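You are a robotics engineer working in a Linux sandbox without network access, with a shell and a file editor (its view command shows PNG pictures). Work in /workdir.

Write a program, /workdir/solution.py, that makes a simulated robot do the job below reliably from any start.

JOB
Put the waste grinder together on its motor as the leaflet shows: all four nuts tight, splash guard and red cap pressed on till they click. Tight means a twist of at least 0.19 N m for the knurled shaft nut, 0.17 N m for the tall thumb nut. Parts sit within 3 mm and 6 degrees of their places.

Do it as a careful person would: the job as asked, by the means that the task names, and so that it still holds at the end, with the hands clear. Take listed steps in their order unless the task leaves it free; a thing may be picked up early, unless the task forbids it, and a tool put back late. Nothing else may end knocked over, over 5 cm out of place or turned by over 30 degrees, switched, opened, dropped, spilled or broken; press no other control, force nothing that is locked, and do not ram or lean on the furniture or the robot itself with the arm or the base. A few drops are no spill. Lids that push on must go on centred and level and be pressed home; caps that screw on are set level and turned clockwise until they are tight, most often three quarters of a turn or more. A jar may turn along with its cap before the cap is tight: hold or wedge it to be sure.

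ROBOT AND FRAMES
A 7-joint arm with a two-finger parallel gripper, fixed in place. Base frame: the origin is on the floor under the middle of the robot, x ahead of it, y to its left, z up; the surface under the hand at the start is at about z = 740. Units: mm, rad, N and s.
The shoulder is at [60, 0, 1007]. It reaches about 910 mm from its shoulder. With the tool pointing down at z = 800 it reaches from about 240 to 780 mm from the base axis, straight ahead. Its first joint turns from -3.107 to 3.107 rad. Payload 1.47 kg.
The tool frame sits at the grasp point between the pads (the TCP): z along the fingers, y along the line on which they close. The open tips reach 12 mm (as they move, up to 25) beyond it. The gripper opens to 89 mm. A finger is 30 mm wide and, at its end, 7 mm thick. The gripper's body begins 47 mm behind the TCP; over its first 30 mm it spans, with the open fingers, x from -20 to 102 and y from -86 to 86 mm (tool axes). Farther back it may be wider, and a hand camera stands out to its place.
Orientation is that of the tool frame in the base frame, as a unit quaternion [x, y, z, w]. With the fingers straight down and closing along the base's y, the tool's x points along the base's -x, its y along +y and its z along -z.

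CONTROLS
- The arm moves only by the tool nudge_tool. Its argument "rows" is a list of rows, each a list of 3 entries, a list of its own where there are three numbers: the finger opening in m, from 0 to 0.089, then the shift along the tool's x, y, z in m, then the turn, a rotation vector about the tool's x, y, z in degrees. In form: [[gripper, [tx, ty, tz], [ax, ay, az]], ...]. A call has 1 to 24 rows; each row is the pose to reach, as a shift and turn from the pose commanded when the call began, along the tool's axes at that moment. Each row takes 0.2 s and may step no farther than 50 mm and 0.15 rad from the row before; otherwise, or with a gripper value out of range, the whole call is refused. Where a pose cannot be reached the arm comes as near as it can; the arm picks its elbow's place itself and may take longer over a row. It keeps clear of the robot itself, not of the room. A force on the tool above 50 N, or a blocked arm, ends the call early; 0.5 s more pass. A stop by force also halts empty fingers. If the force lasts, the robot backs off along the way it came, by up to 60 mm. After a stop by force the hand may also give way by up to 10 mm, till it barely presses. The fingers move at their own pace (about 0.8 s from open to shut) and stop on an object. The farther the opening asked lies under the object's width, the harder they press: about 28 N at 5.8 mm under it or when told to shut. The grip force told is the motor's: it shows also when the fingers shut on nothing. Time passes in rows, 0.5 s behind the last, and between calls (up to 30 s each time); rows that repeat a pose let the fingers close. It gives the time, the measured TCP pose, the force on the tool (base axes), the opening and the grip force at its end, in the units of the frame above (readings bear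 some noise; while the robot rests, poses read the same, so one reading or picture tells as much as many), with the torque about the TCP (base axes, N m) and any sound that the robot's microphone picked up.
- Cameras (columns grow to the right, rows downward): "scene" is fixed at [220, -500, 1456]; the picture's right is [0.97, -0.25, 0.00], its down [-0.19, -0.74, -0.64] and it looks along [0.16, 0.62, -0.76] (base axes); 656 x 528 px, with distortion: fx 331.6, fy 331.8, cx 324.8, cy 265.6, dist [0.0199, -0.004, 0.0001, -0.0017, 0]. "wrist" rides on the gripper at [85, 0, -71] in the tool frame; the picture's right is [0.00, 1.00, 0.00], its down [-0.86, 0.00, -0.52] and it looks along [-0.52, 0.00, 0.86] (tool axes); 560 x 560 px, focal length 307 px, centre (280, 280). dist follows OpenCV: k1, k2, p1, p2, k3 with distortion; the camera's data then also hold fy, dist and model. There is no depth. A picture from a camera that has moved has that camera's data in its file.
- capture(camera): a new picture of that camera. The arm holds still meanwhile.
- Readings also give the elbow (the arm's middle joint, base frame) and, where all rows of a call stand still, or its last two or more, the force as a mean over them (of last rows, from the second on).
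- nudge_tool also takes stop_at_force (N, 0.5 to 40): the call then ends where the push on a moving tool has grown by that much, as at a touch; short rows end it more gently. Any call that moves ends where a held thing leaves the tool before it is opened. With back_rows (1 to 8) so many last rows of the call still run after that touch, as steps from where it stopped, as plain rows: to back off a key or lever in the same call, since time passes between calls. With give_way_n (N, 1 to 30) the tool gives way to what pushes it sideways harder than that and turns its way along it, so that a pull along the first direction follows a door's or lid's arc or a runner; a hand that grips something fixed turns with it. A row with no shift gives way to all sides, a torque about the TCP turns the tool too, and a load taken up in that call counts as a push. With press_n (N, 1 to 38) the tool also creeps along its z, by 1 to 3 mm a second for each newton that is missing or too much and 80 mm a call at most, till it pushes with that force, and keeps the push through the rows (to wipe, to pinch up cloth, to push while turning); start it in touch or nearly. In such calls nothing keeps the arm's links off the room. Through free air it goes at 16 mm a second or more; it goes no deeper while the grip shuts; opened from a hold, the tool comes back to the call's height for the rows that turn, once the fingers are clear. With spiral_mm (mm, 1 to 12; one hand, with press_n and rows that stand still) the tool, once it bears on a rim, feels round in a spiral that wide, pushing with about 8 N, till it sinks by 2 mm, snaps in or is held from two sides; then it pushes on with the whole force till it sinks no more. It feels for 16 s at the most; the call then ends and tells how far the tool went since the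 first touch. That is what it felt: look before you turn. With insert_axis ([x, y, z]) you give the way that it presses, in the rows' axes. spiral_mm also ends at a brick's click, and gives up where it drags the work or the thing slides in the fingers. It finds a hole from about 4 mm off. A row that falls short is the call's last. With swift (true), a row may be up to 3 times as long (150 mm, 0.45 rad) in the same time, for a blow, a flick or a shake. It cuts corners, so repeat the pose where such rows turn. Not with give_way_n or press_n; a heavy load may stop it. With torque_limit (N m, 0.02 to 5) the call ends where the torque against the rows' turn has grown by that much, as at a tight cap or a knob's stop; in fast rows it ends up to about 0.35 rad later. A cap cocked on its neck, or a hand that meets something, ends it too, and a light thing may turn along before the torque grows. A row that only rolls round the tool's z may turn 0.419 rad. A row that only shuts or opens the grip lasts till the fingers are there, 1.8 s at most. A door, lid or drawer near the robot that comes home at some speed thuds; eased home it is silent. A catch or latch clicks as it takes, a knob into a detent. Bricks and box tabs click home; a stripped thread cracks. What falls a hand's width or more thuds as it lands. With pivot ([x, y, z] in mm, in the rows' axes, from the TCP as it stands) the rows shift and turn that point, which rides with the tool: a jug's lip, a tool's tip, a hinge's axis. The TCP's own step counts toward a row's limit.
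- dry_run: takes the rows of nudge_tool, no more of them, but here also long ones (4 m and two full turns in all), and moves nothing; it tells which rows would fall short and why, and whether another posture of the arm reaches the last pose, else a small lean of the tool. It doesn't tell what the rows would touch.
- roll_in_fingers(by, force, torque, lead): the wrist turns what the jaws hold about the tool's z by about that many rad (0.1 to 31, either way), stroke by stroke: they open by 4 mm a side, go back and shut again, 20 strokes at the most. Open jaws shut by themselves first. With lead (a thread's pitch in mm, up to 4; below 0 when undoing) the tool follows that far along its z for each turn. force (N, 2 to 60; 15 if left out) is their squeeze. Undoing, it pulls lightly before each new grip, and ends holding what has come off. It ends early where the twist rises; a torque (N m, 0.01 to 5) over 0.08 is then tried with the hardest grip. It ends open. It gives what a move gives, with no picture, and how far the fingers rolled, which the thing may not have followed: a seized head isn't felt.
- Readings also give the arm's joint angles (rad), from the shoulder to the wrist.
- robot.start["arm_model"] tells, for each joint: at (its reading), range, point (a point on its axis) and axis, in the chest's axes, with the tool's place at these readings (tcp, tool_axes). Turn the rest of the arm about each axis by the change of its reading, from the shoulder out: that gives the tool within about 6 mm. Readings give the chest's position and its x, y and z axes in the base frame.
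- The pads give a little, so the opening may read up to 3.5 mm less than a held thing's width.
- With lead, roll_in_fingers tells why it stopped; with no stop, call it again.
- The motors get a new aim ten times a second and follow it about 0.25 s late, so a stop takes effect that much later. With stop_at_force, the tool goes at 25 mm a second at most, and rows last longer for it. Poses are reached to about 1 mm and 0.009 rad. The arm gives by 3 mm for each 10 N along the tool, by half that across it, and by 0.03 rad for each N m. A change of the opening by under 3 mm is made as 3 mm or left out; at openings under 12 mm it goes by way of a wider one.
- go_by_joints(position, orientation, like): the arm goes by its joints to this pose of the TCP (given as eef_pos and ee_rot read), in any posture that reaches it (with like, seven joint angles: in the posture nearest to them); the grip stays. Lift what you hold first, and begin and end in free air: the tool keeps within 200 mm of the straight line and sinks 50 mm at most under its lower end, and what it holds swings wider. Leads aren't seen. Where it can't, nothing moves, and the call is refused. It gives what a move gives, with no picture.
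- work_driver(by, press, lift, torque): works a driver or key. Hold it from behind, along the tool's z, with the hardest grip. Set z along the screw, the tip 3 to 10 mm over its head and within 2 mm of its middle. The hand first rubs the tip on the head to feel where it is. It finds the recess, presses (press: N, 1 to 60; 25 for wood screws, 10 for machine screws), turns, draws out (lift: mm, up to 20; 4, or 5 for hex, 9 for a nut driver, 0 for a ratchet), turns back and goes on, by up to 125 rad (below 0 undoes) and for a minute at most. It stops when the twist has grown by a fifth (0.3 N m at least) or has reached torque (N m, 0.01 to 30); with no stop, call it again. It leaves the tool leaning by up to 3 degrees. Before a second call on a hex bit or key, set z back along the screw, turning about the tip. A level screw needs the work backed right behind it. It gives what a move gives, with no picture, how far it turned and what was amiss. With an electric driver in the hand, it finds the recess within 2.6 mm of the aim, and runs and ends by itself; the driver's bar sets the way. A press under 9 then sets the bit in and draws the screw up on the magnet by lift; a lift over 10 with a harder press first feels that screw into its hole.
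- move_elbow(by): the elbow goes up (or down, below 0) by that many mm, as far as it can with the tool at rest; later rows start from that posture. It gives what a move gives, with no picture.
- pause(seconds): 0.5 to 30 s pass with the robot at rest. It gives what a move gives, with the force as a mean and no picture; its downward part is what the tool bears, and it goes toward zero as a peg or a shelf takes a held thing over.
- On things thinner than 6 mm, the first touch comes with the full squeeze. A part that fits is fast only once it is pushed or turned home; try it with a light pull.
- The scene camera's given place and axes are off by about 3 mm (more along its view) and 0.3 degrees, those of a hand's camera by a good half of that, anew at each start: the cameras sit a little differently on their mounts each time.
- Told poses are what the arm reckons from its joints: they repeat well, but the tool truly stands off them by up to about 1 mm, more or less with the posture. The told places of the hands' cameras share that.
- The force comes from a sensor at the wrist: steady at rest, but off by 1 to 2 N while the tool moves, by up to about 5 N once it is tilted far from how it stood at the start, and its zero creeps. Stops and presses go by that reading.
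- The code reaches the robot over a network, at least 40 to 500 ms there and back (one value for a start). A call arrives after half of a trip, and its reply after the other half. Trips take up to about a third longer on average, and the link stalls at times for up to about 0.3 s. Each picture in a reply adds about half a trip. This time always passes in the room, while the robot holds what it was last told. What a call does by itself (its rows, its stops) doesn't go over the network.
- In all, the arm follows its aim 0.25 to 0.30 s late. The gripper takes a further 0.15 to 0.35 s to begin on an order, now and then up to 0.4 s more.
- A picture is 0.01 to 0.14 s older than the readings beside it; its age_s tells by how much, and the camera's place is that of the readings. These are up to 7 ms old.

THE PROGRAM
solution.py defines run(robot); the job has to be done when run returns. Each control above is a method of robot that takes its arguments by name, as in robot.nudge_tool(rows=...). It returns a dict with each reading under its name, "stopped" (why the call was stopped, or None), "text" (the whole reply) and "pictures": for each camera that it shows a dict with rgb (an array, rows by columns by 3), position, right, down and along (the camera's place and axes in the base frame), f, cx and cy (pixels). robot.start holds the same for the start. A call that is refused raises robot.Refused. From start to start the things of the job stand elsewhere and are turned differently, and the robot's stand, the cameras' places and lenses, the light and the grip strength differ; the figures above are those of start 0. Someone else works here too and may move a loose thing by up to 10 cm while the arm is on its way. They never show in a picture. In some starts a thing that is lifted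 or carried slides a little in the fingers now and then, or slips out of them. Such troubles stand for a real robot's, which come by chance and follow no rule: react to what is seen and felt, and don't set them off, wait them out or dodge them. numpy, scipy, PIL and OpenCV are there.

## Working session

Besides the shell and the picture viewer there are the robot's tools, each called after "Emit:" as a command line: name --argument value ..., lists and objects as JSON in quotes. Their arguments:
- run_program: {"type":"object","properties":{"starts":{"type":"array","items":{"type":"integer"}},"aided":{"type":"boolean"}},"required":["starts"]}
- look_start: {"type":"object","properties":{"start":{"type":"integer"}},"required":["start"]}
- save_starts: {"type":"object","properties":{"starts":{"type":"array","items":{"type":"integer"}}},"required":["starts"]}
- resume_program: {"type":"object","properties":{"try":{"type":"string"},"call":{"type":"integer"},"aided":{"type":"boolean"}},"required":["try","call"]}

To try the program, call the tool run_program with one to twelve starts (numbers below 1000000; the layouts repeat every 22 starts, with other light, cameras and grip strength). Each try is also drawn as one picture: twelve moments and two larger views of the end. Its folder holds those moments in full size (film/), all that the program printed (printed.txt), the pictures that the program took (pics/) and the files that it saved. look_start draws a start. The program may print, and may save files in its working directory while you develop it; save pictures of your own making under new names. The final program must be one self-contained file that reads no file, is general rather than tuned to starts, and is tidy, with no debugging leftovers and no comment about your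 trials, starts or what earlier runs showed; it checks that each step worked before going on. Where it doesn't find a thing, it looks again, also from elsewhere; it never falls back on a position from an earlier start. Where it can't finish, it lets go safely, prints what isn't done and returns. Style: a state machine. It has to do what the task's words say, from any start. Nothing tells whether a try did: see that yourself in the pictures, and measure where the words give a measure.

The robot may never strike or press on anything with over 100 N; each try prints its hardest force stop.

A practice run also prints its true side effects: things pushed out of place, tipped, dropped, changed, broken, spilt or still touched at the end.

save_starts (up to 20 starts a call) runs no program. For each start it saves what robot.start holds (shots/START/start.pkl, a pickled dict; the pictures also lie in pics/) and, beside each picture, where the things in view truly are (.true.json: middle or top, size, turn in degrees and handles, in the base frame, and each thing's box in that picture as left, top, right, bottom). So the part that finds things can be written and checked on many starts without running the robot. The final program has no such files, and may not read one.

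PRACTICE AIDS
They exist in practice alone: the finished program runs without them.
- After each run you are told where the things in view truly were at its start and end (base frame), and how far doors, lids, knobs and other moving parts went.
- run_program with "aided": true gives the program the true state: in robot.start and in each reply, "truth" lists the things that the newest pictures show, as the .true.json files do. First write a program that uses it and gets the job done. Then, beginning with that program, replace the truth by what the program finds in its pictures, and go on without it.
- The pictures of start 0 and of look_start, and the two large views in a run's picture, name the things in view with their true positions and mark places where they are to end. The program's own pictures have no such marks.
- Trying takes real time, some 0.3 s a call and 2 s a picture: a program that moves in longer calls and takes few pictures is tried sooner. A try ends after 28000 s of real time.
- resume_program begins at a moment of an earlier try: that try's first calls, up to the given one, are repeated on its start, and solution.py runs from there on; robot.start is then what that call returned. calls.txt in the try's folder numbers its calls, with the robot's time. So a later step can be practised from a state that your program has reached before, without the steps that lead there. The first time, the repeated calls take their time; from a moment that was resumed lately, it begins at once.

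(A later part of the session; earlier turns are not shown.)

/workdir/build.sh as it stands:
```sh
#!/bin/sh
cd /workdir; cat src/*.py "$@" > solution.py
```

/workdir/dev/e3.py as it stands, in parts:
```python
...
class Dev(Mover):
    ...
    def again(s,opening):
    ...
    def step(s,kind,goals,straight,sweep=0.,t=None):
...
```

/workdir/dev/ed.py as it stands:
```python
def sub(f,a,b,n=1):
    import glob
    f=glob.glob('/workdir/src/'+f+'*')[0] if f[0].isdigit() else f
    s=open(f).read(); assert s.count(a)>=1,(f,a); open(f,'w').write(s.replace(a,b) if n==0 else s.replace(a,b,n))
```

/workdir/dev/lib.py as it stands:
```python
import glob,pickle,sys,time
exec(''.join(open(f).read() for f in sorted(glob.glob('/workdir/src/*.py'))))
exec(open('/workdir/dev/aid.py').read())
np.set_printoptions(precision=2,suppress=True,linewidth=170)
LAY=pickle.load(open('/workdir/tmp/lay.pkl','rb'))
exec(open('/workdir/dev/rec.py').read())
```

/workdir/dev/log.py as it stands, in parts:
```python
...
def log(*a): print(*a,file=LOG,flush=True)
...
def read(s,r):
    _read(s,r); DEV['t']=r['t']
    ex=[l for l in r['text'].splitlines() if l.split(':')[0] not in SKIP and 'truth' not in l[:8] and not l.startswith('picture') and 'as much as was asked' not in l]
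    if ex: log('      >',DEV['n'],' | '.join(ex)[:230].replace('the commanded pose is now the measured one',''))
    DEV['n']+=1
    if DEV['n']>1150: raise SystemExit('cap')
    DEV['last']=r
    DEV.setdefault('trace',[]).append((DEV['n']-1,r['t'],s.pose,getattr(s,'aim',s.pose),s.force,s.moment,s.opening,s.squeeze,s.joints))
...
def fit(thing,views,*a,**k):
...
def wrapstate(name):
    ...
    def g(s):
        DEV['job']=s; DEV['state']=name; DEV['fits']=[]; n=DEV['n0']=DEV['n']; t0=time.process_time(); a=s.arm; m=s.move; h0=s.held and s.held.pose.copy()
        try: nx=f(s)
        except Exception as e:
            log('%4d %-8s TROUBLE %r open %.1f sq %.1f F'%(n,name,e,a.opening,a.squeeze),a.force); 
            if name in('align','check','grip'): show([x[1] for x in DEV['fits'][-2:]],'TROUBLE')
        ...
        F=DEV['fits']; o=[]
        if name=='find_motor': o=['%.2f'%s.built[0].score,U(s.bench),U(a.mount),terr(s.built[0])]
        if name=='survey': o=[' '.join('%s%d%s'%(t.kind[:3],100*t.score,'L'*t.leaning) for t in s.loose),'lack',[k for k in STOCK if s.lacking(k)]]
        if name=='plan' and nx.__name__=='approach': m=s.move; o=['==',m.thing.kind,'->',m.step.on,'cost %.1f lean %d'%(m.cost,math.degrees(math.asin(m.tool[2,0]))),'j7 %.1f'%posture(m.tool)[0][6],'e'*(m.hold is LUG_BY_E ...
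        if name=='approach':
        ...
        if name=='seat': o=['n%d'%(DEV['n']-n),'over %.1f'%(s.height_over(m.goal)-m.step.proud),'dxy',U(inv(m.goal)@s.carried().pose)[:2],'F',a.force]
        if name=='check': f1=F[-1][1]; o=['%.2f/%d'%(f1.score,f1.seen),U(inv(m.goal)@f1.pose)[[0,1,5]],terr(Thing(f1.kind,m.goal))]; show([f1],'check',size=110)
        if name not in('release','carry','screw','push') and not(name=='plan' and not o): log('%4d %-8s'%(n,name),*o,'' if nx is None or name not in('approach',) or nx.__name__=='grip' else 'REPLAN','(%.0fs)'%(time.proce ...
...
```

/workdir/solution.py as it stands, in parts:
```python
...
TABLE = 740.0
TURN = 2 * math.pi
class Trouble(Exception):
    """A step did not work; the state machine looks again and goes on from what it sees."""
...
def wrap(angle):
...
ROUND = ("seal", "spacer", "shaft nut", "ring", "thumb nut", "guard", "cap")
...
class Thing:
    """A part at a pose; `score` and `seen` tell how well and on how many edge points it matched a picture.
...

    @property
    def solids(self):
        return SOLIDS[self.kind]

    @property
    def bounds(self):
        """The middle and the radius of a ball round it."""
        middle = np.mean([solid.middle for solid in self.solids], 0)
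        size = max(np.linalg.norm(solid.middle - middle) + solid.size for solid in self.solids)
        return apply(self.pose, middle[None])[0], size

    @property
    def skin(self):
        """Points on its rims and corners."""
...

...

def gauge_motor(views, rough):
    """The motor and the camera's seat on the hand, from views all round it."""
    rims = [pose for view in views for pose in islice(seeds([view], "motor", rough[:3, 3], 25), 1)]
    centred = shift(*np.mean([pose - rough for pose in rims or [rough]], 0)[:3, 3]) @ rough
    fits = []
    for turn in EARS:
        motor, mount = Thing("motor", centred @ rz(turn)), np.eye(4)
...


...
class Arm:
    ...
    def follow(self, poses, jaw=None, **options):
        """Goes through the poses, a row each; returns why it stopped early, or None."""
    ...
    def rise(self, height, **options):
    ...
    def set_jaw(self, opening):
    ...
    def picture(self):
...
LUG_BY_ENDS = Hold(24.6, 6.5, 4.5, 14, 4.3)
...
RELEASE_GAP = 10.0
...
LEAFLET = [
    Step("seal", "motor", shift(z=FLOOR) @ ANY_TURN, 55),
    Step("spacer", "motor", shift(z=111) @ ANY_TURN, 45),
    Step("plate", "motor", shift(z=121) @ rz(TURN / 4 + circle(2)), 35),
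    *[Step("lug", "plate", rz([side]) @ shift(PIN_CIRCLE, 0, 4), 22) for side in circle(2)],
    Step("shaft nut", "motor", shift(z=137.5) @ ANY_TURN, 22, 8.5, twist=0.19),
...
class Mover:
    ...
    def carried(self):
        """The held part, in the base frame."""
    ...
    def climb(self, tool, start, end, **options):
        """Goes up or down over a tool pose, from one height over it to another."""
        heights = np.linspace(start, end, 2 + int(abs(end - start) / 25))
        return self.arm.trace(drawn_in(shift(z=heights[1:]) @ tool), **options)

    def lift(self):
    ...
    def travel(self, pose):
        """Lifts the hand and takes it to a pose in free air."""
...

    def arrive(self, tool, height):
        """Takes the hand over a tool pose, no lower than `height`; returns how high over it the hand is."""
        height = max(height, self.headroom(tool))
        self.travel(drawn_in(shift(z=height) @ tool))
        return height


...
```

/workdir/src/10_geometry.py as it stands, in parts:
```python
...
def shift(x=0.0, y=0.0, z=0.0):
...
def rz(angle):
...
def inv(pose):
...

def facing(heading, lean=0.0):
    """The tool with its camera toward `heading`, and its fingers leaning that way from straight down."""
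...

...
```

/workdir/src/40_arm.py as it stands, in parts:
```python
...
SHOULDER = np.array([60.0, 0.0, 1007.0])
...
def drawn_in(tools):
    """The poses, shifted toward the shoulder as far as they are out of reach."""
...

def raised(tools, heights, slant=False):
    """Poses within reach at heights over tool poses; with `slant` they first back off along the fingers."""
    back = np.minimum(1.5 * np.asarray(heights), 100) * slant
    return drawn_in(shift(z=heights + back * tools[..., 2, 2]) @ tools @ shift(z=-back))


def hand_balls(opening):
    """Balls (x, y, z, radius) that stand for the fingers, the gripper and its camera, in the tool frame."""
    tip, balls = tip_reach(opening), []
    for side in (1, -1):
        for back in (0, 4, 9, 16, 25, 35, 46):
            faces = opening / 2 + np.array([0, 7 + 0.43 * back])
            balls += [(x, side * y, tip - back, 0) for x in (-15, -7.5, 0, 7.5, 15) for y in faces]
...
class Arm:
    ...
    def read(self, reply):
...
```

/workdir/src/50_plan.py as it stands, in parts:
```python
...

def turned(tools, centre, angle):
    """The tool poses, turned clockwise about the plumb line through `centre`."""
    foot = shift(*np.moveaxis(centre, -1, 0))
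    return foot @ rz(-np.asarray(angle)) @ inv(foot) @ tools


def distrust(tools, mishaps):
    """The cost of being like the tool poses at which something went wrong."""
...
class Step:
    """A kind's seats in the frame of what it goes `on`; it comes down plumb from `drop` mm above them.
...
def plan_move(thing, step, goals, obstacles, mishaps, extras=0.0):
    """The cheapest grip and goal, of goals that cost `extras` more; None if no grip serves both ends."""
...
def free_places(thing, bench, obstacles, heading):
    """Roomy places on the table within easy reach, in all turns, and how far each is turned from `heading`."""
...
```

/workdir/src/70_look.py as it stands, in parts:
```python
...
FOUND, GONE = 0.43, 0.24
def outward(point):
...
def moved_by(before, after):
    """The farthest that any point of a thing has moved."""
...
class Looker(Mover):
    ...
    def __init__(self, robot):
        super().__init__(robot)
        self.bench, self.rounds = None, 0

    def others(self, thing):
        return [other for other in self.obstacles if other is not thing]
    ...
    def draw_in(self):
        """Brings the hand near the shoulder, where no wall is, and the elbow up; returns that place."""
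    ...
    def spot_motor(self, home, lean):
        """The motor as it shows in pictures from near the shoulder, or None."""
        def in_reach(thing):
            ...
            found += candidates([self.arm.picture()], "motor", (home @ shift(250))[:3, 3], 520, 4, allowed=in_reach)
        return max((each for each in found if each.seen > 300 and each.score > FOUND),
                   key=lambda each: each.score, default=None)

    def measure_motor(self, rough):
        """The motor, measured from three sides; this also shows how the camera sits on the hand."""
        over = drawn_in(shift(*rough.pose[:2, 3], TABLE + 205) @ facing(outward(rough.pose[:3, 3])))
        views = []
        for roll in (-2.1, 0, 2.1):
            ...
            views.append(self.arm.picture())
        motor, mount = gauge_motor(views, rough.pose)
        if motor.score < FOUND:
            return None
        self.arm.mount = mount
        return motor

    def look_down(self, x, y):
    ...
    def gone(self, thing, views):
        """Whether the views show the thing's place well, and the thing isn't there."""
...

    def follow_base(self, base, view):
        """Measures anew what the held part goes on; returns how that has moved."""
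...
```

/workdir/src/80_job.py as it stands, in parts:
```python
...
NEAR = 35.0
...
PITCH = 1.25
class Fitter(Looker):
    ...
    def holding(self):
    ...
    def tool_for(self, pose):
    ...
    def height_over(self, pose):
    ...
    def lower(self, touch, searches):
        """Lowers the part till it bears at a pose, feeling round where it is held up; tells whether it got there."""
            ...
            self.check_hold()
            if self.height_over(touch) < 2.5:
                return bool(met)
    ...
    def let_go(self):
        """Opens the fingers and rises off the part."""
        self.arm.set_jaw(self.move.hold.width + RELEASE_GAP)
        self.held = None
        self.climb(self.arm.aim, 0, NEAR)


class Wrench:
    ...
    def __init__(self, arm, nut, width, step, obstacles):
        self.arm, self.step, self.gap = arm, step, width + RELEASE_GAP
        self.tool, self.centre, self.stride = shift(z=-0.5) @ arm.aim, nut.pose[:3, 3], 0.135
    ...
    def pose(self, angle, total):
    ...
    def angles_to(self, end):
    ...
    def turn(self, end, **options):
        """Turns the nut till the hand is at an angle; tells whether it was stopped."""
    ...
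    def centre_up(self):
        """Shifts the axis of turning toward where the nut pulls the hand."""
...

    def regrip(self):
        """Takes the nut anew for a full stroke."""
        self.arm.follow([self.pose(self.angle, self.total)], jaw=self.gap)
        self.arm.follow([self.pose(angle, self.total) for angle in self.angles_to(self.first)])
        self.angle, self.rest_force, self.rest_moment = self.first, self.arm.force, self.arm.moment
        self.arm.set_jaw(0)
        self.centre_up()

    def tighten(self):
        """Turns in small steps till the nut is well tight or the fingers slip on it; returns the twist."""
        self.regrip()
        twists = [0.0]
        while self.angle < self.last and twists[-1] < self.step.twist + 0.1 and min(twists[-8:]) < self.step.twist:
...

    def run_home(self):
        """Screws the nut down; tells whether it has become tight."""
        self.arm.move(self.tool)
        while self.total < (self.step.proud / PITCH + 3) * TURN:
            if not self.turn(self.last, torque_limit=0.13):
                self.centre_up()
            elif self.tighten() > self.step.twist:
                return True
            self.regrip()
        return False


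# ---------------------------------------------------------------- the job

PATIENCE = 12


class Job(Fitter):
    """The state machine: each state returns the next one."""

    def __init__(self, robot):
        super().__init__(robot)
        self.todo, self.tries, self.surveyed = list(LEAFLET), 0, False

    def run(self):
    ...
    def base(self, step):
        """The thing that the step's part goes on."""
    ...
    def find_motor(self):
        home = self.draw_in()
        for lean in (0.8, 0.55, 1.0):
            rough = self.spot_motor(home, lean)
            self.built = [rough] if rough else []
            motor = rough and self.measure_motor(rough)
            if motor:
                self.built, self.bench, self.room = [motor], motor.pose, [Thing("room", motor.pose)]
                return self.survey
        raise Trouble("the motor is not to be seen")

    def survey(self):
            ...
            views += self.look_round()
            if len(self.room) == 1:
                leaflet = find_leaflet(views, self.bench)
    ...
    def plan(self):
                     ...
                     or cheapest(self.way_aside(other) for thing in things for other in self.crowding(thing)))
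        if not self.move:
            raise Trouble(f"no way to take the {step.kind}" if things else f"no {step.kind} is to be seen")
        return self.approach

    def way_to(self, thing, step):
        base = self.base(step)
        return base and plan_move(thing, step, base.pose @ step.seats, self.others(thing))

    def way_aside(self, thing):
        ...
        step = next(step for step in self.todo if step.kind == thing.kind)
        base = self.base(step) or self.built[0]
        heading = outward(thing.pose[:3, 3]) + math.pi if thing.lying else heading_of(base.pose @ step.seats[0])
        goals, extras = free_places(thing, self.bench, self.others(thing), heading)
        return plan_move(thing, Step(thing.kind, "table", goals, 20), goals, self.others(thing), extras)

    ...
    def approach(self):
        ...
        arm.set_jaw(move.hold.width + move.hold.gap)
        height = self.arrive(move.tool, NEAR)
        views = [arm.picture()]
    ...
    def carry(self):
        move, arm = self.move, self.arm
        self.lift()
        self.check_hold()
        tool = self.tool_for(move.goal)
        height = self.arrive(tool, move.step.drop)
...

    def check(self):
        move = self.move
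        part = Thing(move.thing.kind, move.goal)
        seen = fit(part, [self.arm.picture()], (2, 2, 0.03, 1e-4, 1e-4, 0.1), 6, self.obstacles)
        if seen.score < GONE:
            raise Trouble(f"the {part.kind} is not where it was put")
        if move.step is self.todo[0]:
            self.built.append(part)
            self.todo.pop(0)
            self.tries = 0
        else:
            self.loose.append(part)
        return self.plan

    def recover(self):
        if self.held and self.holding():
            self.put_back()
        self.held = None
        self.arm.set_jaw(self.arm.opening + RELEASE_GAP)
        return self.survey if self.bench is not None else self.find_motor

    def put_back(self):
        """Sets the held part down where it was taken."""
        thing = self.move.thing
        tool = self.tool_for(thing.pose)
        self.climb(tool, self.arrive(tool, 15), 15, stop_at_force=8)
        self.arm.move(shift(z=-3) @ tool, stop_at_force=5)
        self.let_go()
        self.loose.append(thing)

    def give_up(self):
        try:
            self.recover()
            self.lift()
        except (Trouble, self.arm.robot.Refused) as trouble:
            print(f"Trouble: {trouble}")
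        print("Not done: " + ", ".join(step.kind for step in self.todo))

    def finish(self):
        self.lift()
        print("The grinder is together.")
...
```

```bash
cd /workdir; python3 - <<'E'
exec(open('/workdir/dev/ed.py').read())
t='''def turned(tools, centre, angle):
    """The tool poses, turned clockwise about the plumb line through `centre`."""
    foot = shift(*np.moveaxis(centre, -1, 0))
    return foot @ rz(-np.asarray(angle)) @ inv(foot) @ tools


'''
sub('50',t,'')
sub('10','def facing(',t+'def facing(')
s=open('/workdir/src/40_arm.py').read()
a=s.index('def raised'); b=s.index('def hand_balls')
s=s[:a]+'''def raised(tools, heights, slant=False):
    """Poses within reach at heights over tool poses.

    With `slant` they first back off along the fingers, and then swing that way round the shoulder.
    """
    back = np.minimum(1.5 * np.asarray(heights), 22) * slant
    tools = shift(z=heights + back * tools[..., 2, 2]) @ tools @ shift(z=-back)
    side = np.sign(np.cross(tools[..., :3, 3] - SHOULDER, tools[..., :3, 2])[..., 2])
    return drawn_in(turned(tools, SHOULDER, slant * side * np.clip(np.subtract(heights, 12), 0, 40) / 700))


'''+s[b:]
open('/workdir/src/40_arm.py','w').write(s)
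E
cat >> tmp/u4.py <<'E'
g,e=free_places(t,B,obs,0); t0=time.time(); m=plan_move(t,Step(t.kind,'table',g,20),g,obs,[],e); print(m and (m.cost,m.hold,m.tool[2,0]),time.time()-t0)
E
python3 tmp/u4.py
```

```text
head 8 lean -44 wr 645 True [ 3.  3.  6.  8. 11. 17. 24. 40.] [('table', 0.6), ('motor', 3.3), ('spacer', 5.0)]
head -172 lean 44 wr 645 True [ 3.  3.  6.  8. 11. 17. 24. 40.] [('table', 2.3), ('motor', 3.3), ('spacer', 5.0)]
head -172 lean 45 wr 643 True [ 3.  3.  5.  7. 10. 16. 22. 40.] [('table', 2.3), ('motor', 3.0), ('spacer', 5.0)]
head 8 lean -44 wr 645 True [ 3.  3.  6.  8. 11. 17. 24. 40.] [('table', 0.6), ('motor', 3.3), ('spacer', 5.0)]
head -172 lean 44 wr 645 True [ 3.  3.  6.  8. 11. 17. 24. 40.] [('table', 2.3), ('motor', 3.3), ('spacer', 5.0)]
head -172 lean 45 wr 643 True [ 3.  3.  5.  7. 10. 16. 22. 40.] [('table', 2.3), ('motor', 3.0), ('spacer', 5.0)]
head 8 lean -45 wr 643 True [ 3.  3.  5.  7. 10. 16. 22. 40.] [('table', -3.9), ('motor', 3.0), ('spacer', 5.0)]
head -174 lean 48 wr 645 True [ 2.  7.  5.  8. 11. 18. 23. 40.] [('table', 2.3), ('motor', 2.3), ('spacer', 5.0)]
head -172 lean 48 wr 641 True [ 2.  3.  3.  7.  9. 16. 21. 39.] [('table', 2.3), ('motor', 1.8), ('spacer', 5.0)]
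head -170 lean 42 wr 644 True [ 1. -1.  5.  7. 10. 16. 24. 40.] [('table', 2.3), ('motor', 0.6), ('spacer', 5.0)]
head 10 lean -42 wr 644 True [ 1. -1.  5.  7. 10. 16. 24. 40.] [('table', 2.3), ('motor', 0.6), ('spacer', 5.0)]
(np.float64(7.98407252057603), Hold(width=22, level=6, bite=4, gap=10, aside=0.0, shut=0.0, roll=0.0, slant=True), np.float64(0.6946583704589973)) 1.141737699508667
```

```bash
cd /workdir; python3 - <<'E'
exec(open('/workdir/dev/ed.py').read())
sub('60','''        self.held = None

''','''        self.held, self.slant = None, False

''')
sub('60','drawn_in(shift(z=heights[1:]) @ tool), **options','raised(tool, heights[1:], self.slant), **options')
sub('60','''        self.lift()
        first,''','''        self.lift()
        self.slant = False
        first,''')
sub('60','def arrive(self, tool, height):','def arrive(self, tool, height, slant=False):')
sub('60','''        self.travel(drawn_in(shift(z=height) @ tool))
''','''        self.travel(raised(tool, height, slant))
        self.slant = slant
''')

sub('70','''        self.bench, self.rounds = None, 0
''','''        self.bench, self.rounds = None, 0
        self.built = [Thing("motor", shift(z=TABLE))]
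''')
s=open('/workdir/src/70_look.py').read()
s=s[:s.index('    def follow_base')]+'''    def shift_built(self, change):
        for thing in self.built:
            thing.pose = change @ thing.pose

    def follow_base(self, base, view):
        """Measures anew what the held part goes on; returns how that has moved."""
        others = self.others(base) + [self.carried()]
        seen = max((fit(base, [view], (3, 3, 0.03, 1e-4, 1e-4, 0.04), window, others) for window in (4, 12)),
                   key=lambda each: each.score)
        change = seen.pose @ inv(base.pose)
        if seen.seen < 60:
            return np.eye(4)
        if base.kind in ("motor", "hopper"):
            if seen.score < FOUND or moved_by(base, seen) < 1.5:
                return np.eye(4)
            self.shift_built(change)
        elif seen.score < GONE:
            raise Trouble(f"the {base.kind} is not where it was")
        else:
            base.pose = seen.pose
        return change

    def inspect(self, part):
        """The part as it shows on its seat; from higher up and turned if it doesn't show well."""
        def look():
            return fit(part, [self.arm.picture()], (2, 2, 0.03, 1e-4, 1e-4, 0.15), 6, self.obstacles)

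        seen = look()
        if seen.score < GONE + 0.08:
            roll = -math.copysign(1.6, self.arm.joints[6])
            self.arrive(self.arm.aim @ rz(roll), 20)
            seen = max(seen, look(), key=lambda each: each.score)
        return seen
'''
open('/workdir/src/70_look.py','w').write(s)

sub('80','if self.height_over(touch) < 2.5:','if self.height_over(touch) < 2.2:')
sub('80','''        self.arm, self.step, self.gap = arm, step, width + RELEASE_GAP''','''        self.arm, self.step, self.width, self.gap = arm, step, width, width + RELEASE_GAP''')
sub('80','''    def regrip(self):
        """Takes the nut anew for a full stroke."""
        self.arm.follow([self.pose(self.angle, self.total)], jaw=self.gap)
        self.arm.follow([self.pose(angle, self.total) for angle in self.angles_to(self.first)])
        self.angle, self.rest_force, self.rest_moment = self.first, self.arm.force, self.arm.moment
        self.arm.set_jaw(0)
''','''    def regrip(self, end):
        """Takes the nut anew, with the hand at an angle."""
        self.arm.follow([self.pose(self.angle, self.total)], jaw=self.gap)
        self.arm.follow([self.pose(angle, self.total) for angle in self.angles_to(end)])
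        self.angle, self.rest_force, self.rest_moment = end, self.arm.force, self.arm.moment
        self.arm.set_jaw(0)
        if abs(self.arm.opening - self.width) > 4:
            raise Trouble(f"the {self.step.kind} has come off")
''')
sub('80','''        self.regrip()
        twists''','''        self.regrip(self.first)
        twists''')
s=open('/workdir/src/80_job.py').read()
a=s.index('    def run_home'); b=s.index('# ---------------------------------------------------------------- the job')
s=s[:a]+'''    def run_home(self):
        """Screws the nut down and tells whether it has become tight; if not, it screws the nut off again."""
        self.arm.move(self.tool)
        thread, snags = self.step.proud / PITCH * TURN, 0
        while self.total < thread + 3 * TURN and snags < 4:
            if not self.turn(self.last, torque_limit=0.13):
                self.centre_up()
            elif self.total > 0.7 * thread and self.tighten() > self.step.twist:
                return True
            else:
                snags += 1
            self.regrip(self.first)
        for _ in range(math.ceil((min(self.total, thread + TURN) + 1) / (self.last - self.first))):
            self.regrip(self.last)
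            self.turn(self.first)
        return False


'''+s[b:]
open('/workdir/src/80_job.py','w').write(s)
sub('80','''        self.todo, self.tries, self.surveyed = list(LEAFLET), 0, False
''','''        self.todo, self.tries, self.mishaps = list(LEAFLET), 0, []
        self.located = self.surveyed = False
''')
sub('80','''            rough = self.spot_motor(home, lean)
            self.built = [rough] if rough else []
            motor = rough and self.measure_motor(rough)
            if motor:
                self.built, self.bench, self.room = [motor], motor.pose, [Thing("room", motor.pose)]
                return self.survey
''','''            if self.spot_motor(home, lean) and self.measure_motor():
                if self.bench is None:
                    self.bench, self.room = self.motor.pose, [Thing("room", self.motor.pose)]
                self.located = True
                return self.survey
''')
sub('80','''        home = self.draw_in()
''','''        self.lift()
        home = self.draw_in()
''')
sub('80','''            if len(self.room) == 1:''','''            if self.gone(self.motor, views):
                self.located = False
                raise Trouble("the motor is not where it was")
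            if len(self.room) == 1:''')
sub('80','''        if not self.move:
''','''        if not self.move:
            self.mishaps.clear()
''')
sub('80','step.seats, self.others(thing))','step.seats, self.others(thing), self.mishaps)')
sub('80','goals, self.others(thing), extras)','goals, self.others(thing), self.mishaps, extras)')
sub('80','self.base(step) or self.built[0]','self.base(step) or self.motor')
sub('80','height = self.arrive(move.tool, NEAR)','height = self.arrive(move.tool, NEAR, move.hold.slant)')
s=open('/workdir/src/80_job.py').read()
a=s.index('    def check(self)'); b=s.index('    def finish')
s=s[:a]+'''    def check(self):
        move = self.move
        part = Thing(move.thing.kind, move.goal)
        seen = self.inspect(part)
        if seen.score < GONE:
            raise Trouble(f"the {part.kind} is not where it was put")
        askew = part.kind not in ROUND and abs(wrap(seen.heading - part.heading)) > 0.07
        if move.step is not self.todo[0] or askew and self.tries < 3:
            self.loose.append(seen)
        else:
            self.built.append(part)
            self.todo.pop(0)
            self.tries, self.mishaps = 0, []
        self.move = None
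        return self.plan

    def recover(self):
        if self.held and self.holding():
            self.mishaps.append(self.tool_for(self.move.goal))
            self.put_back()
        elif self.move:
            self.mishaps.append(self.move.tool)
        self.held = self.move = None
        if self.arm.squeeze > 2:
            self.arm.set_jaw(self.arm.opening + RELEASE_GAP)
        return self.survey if self.located else self.find_motor

    def put_back(self):
        """Sets the held part down where it was taken."""
        thing = self.move.thing
        tool = self.tool_for(thing.pose)
        self.climb(tool, self.arrive(tool, 20, self.move.hold.slant), 20, stop_at_force=8)
        self.arm.move(shift(z=3) @ tool, stop_at_force=5)
        self.lower(thing.pose, 2 * (thing.skin[:, 2].min() > TABLE + 5))
        self.let_go()
        self.loose.append(thing)

    def give_up(self):
        for way in (self.recover, self.set_down, self.lift):
            try:
                way()
            except (Trouble, self.arm.robot.Refused) as trouble:
                print(f"Trouble: {trouble}")
        print("Not done: " + ", ".join(step.kind for step in self.todo))

    def set_down(self):
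        """Lets a part that is still held down onto whatever is under it."""
        if self.held:
            self.arm.rise(TABLE - self.carried().skin[:, 2].min() - 3, stop_at_force=4)
            self.let_go()

'''+s[b:]
open('/workdir/src/80_job.py','w').write(s)

sub('70','''    def others(self, thing):''','''    @property
    def motor(self):
        return self.built[0]

    def place_motor(self, pose):
        """Takes note of where the motor is, with all that is on it."""
        change = pose @ inv(self.motor.pose)
        for thing in self.built:
            thing.pose = change @ thing.pose

    def others(self, thing):''')
sub('70','''    def shift_built(self, change):
        for thing in self.built:
            thing.pose = change @ thing.pose

''','')
sub('70','self.shift_built(change)','self.place_motor(change @ self.motor.pose)')
sub('70','''        """The motor as it shows in pictures from near the shoulder, or None."""''','''        """Looks for the motor from near the shoulder; tells whether it shows."""''')
sub('70','''        return max((each for each in found if each.seen > 300 and each.score > FOUND),
                   key=lambda each: each.score, default=None)

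    def measure_motor(self, rough):
        """The motor, measured from three sides; this also shows how the camera sits on the hand."""
        over = drawn_in(shift(*rough.pose[:2, 3], TABLE + 205) @ facing(outward(rough.pose[:3, 3])))
''','''        found = [each for each in found if each.seen > 300 and each.score > FOUND]
        if found:
            self.place_motor(max(found, key=lambda each: each.score).pose)
        return bool(found)

    def measure_motor(self):
        """Measures the motor from three sides, and with it how the camera sits; tells whether that worked."""
        rough = self.motor.pose
        over = drawn_in(shift(*rough[:2, 3], TABLE + 205) @ facing(outward(rough[:3, 3])))
''')
sub('70','''gauge_motor(views, rough.pose)
        if motor.score < FOUND:
            return None
        self.arm.mount = mount
        return motor
''','''gauge_motor(views, rough)
        if motor.score > FOUND:
            self.place_motor(motor.pose)
            self.arm.mount = mount
        return motor.score > FOUND
''')
sub('/workdir/dev/log.py',"o=['%.2f'%s.built[0].score,","o=['%.2f'%max(x[1].score for x in F[-9:]),")
sub('/workdir/dev/log.py',"f1=F[-1][1];","f1=max((x[1] for x in F),key=lambda x:x.score);")
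sub('/workdir/dev/log.py',"'e'*(m.hold is LUG_BY_ENDS)]","'e'*(m.hold is LUG_BY_ENDS)+'s'*m.hold.slant]")
sub('/workdir/dev/log.py',"if DEV['n']>1150","if DEV['n']>1300")
E
./build.sh dev/aid.py dev/log.py; python3 -m pyflakes solution.py 2>&1 | head; python3 -c "
import ast;ast.parse(open('/workdir/solution.py').read())"
grep -n "eef_pos" runs/026_start4*/calls.txt | head -3; head -5 runs/026_start44/calls.txt | cut -c1-200
```

```text
python3.13: No module named pyflakes
1 1.5 s nudge_tool
2 5.3 s go_by_joints
3 7.2 s go_by_joints
4 7.6 s capture
5 11.1 s go_by_joints
```

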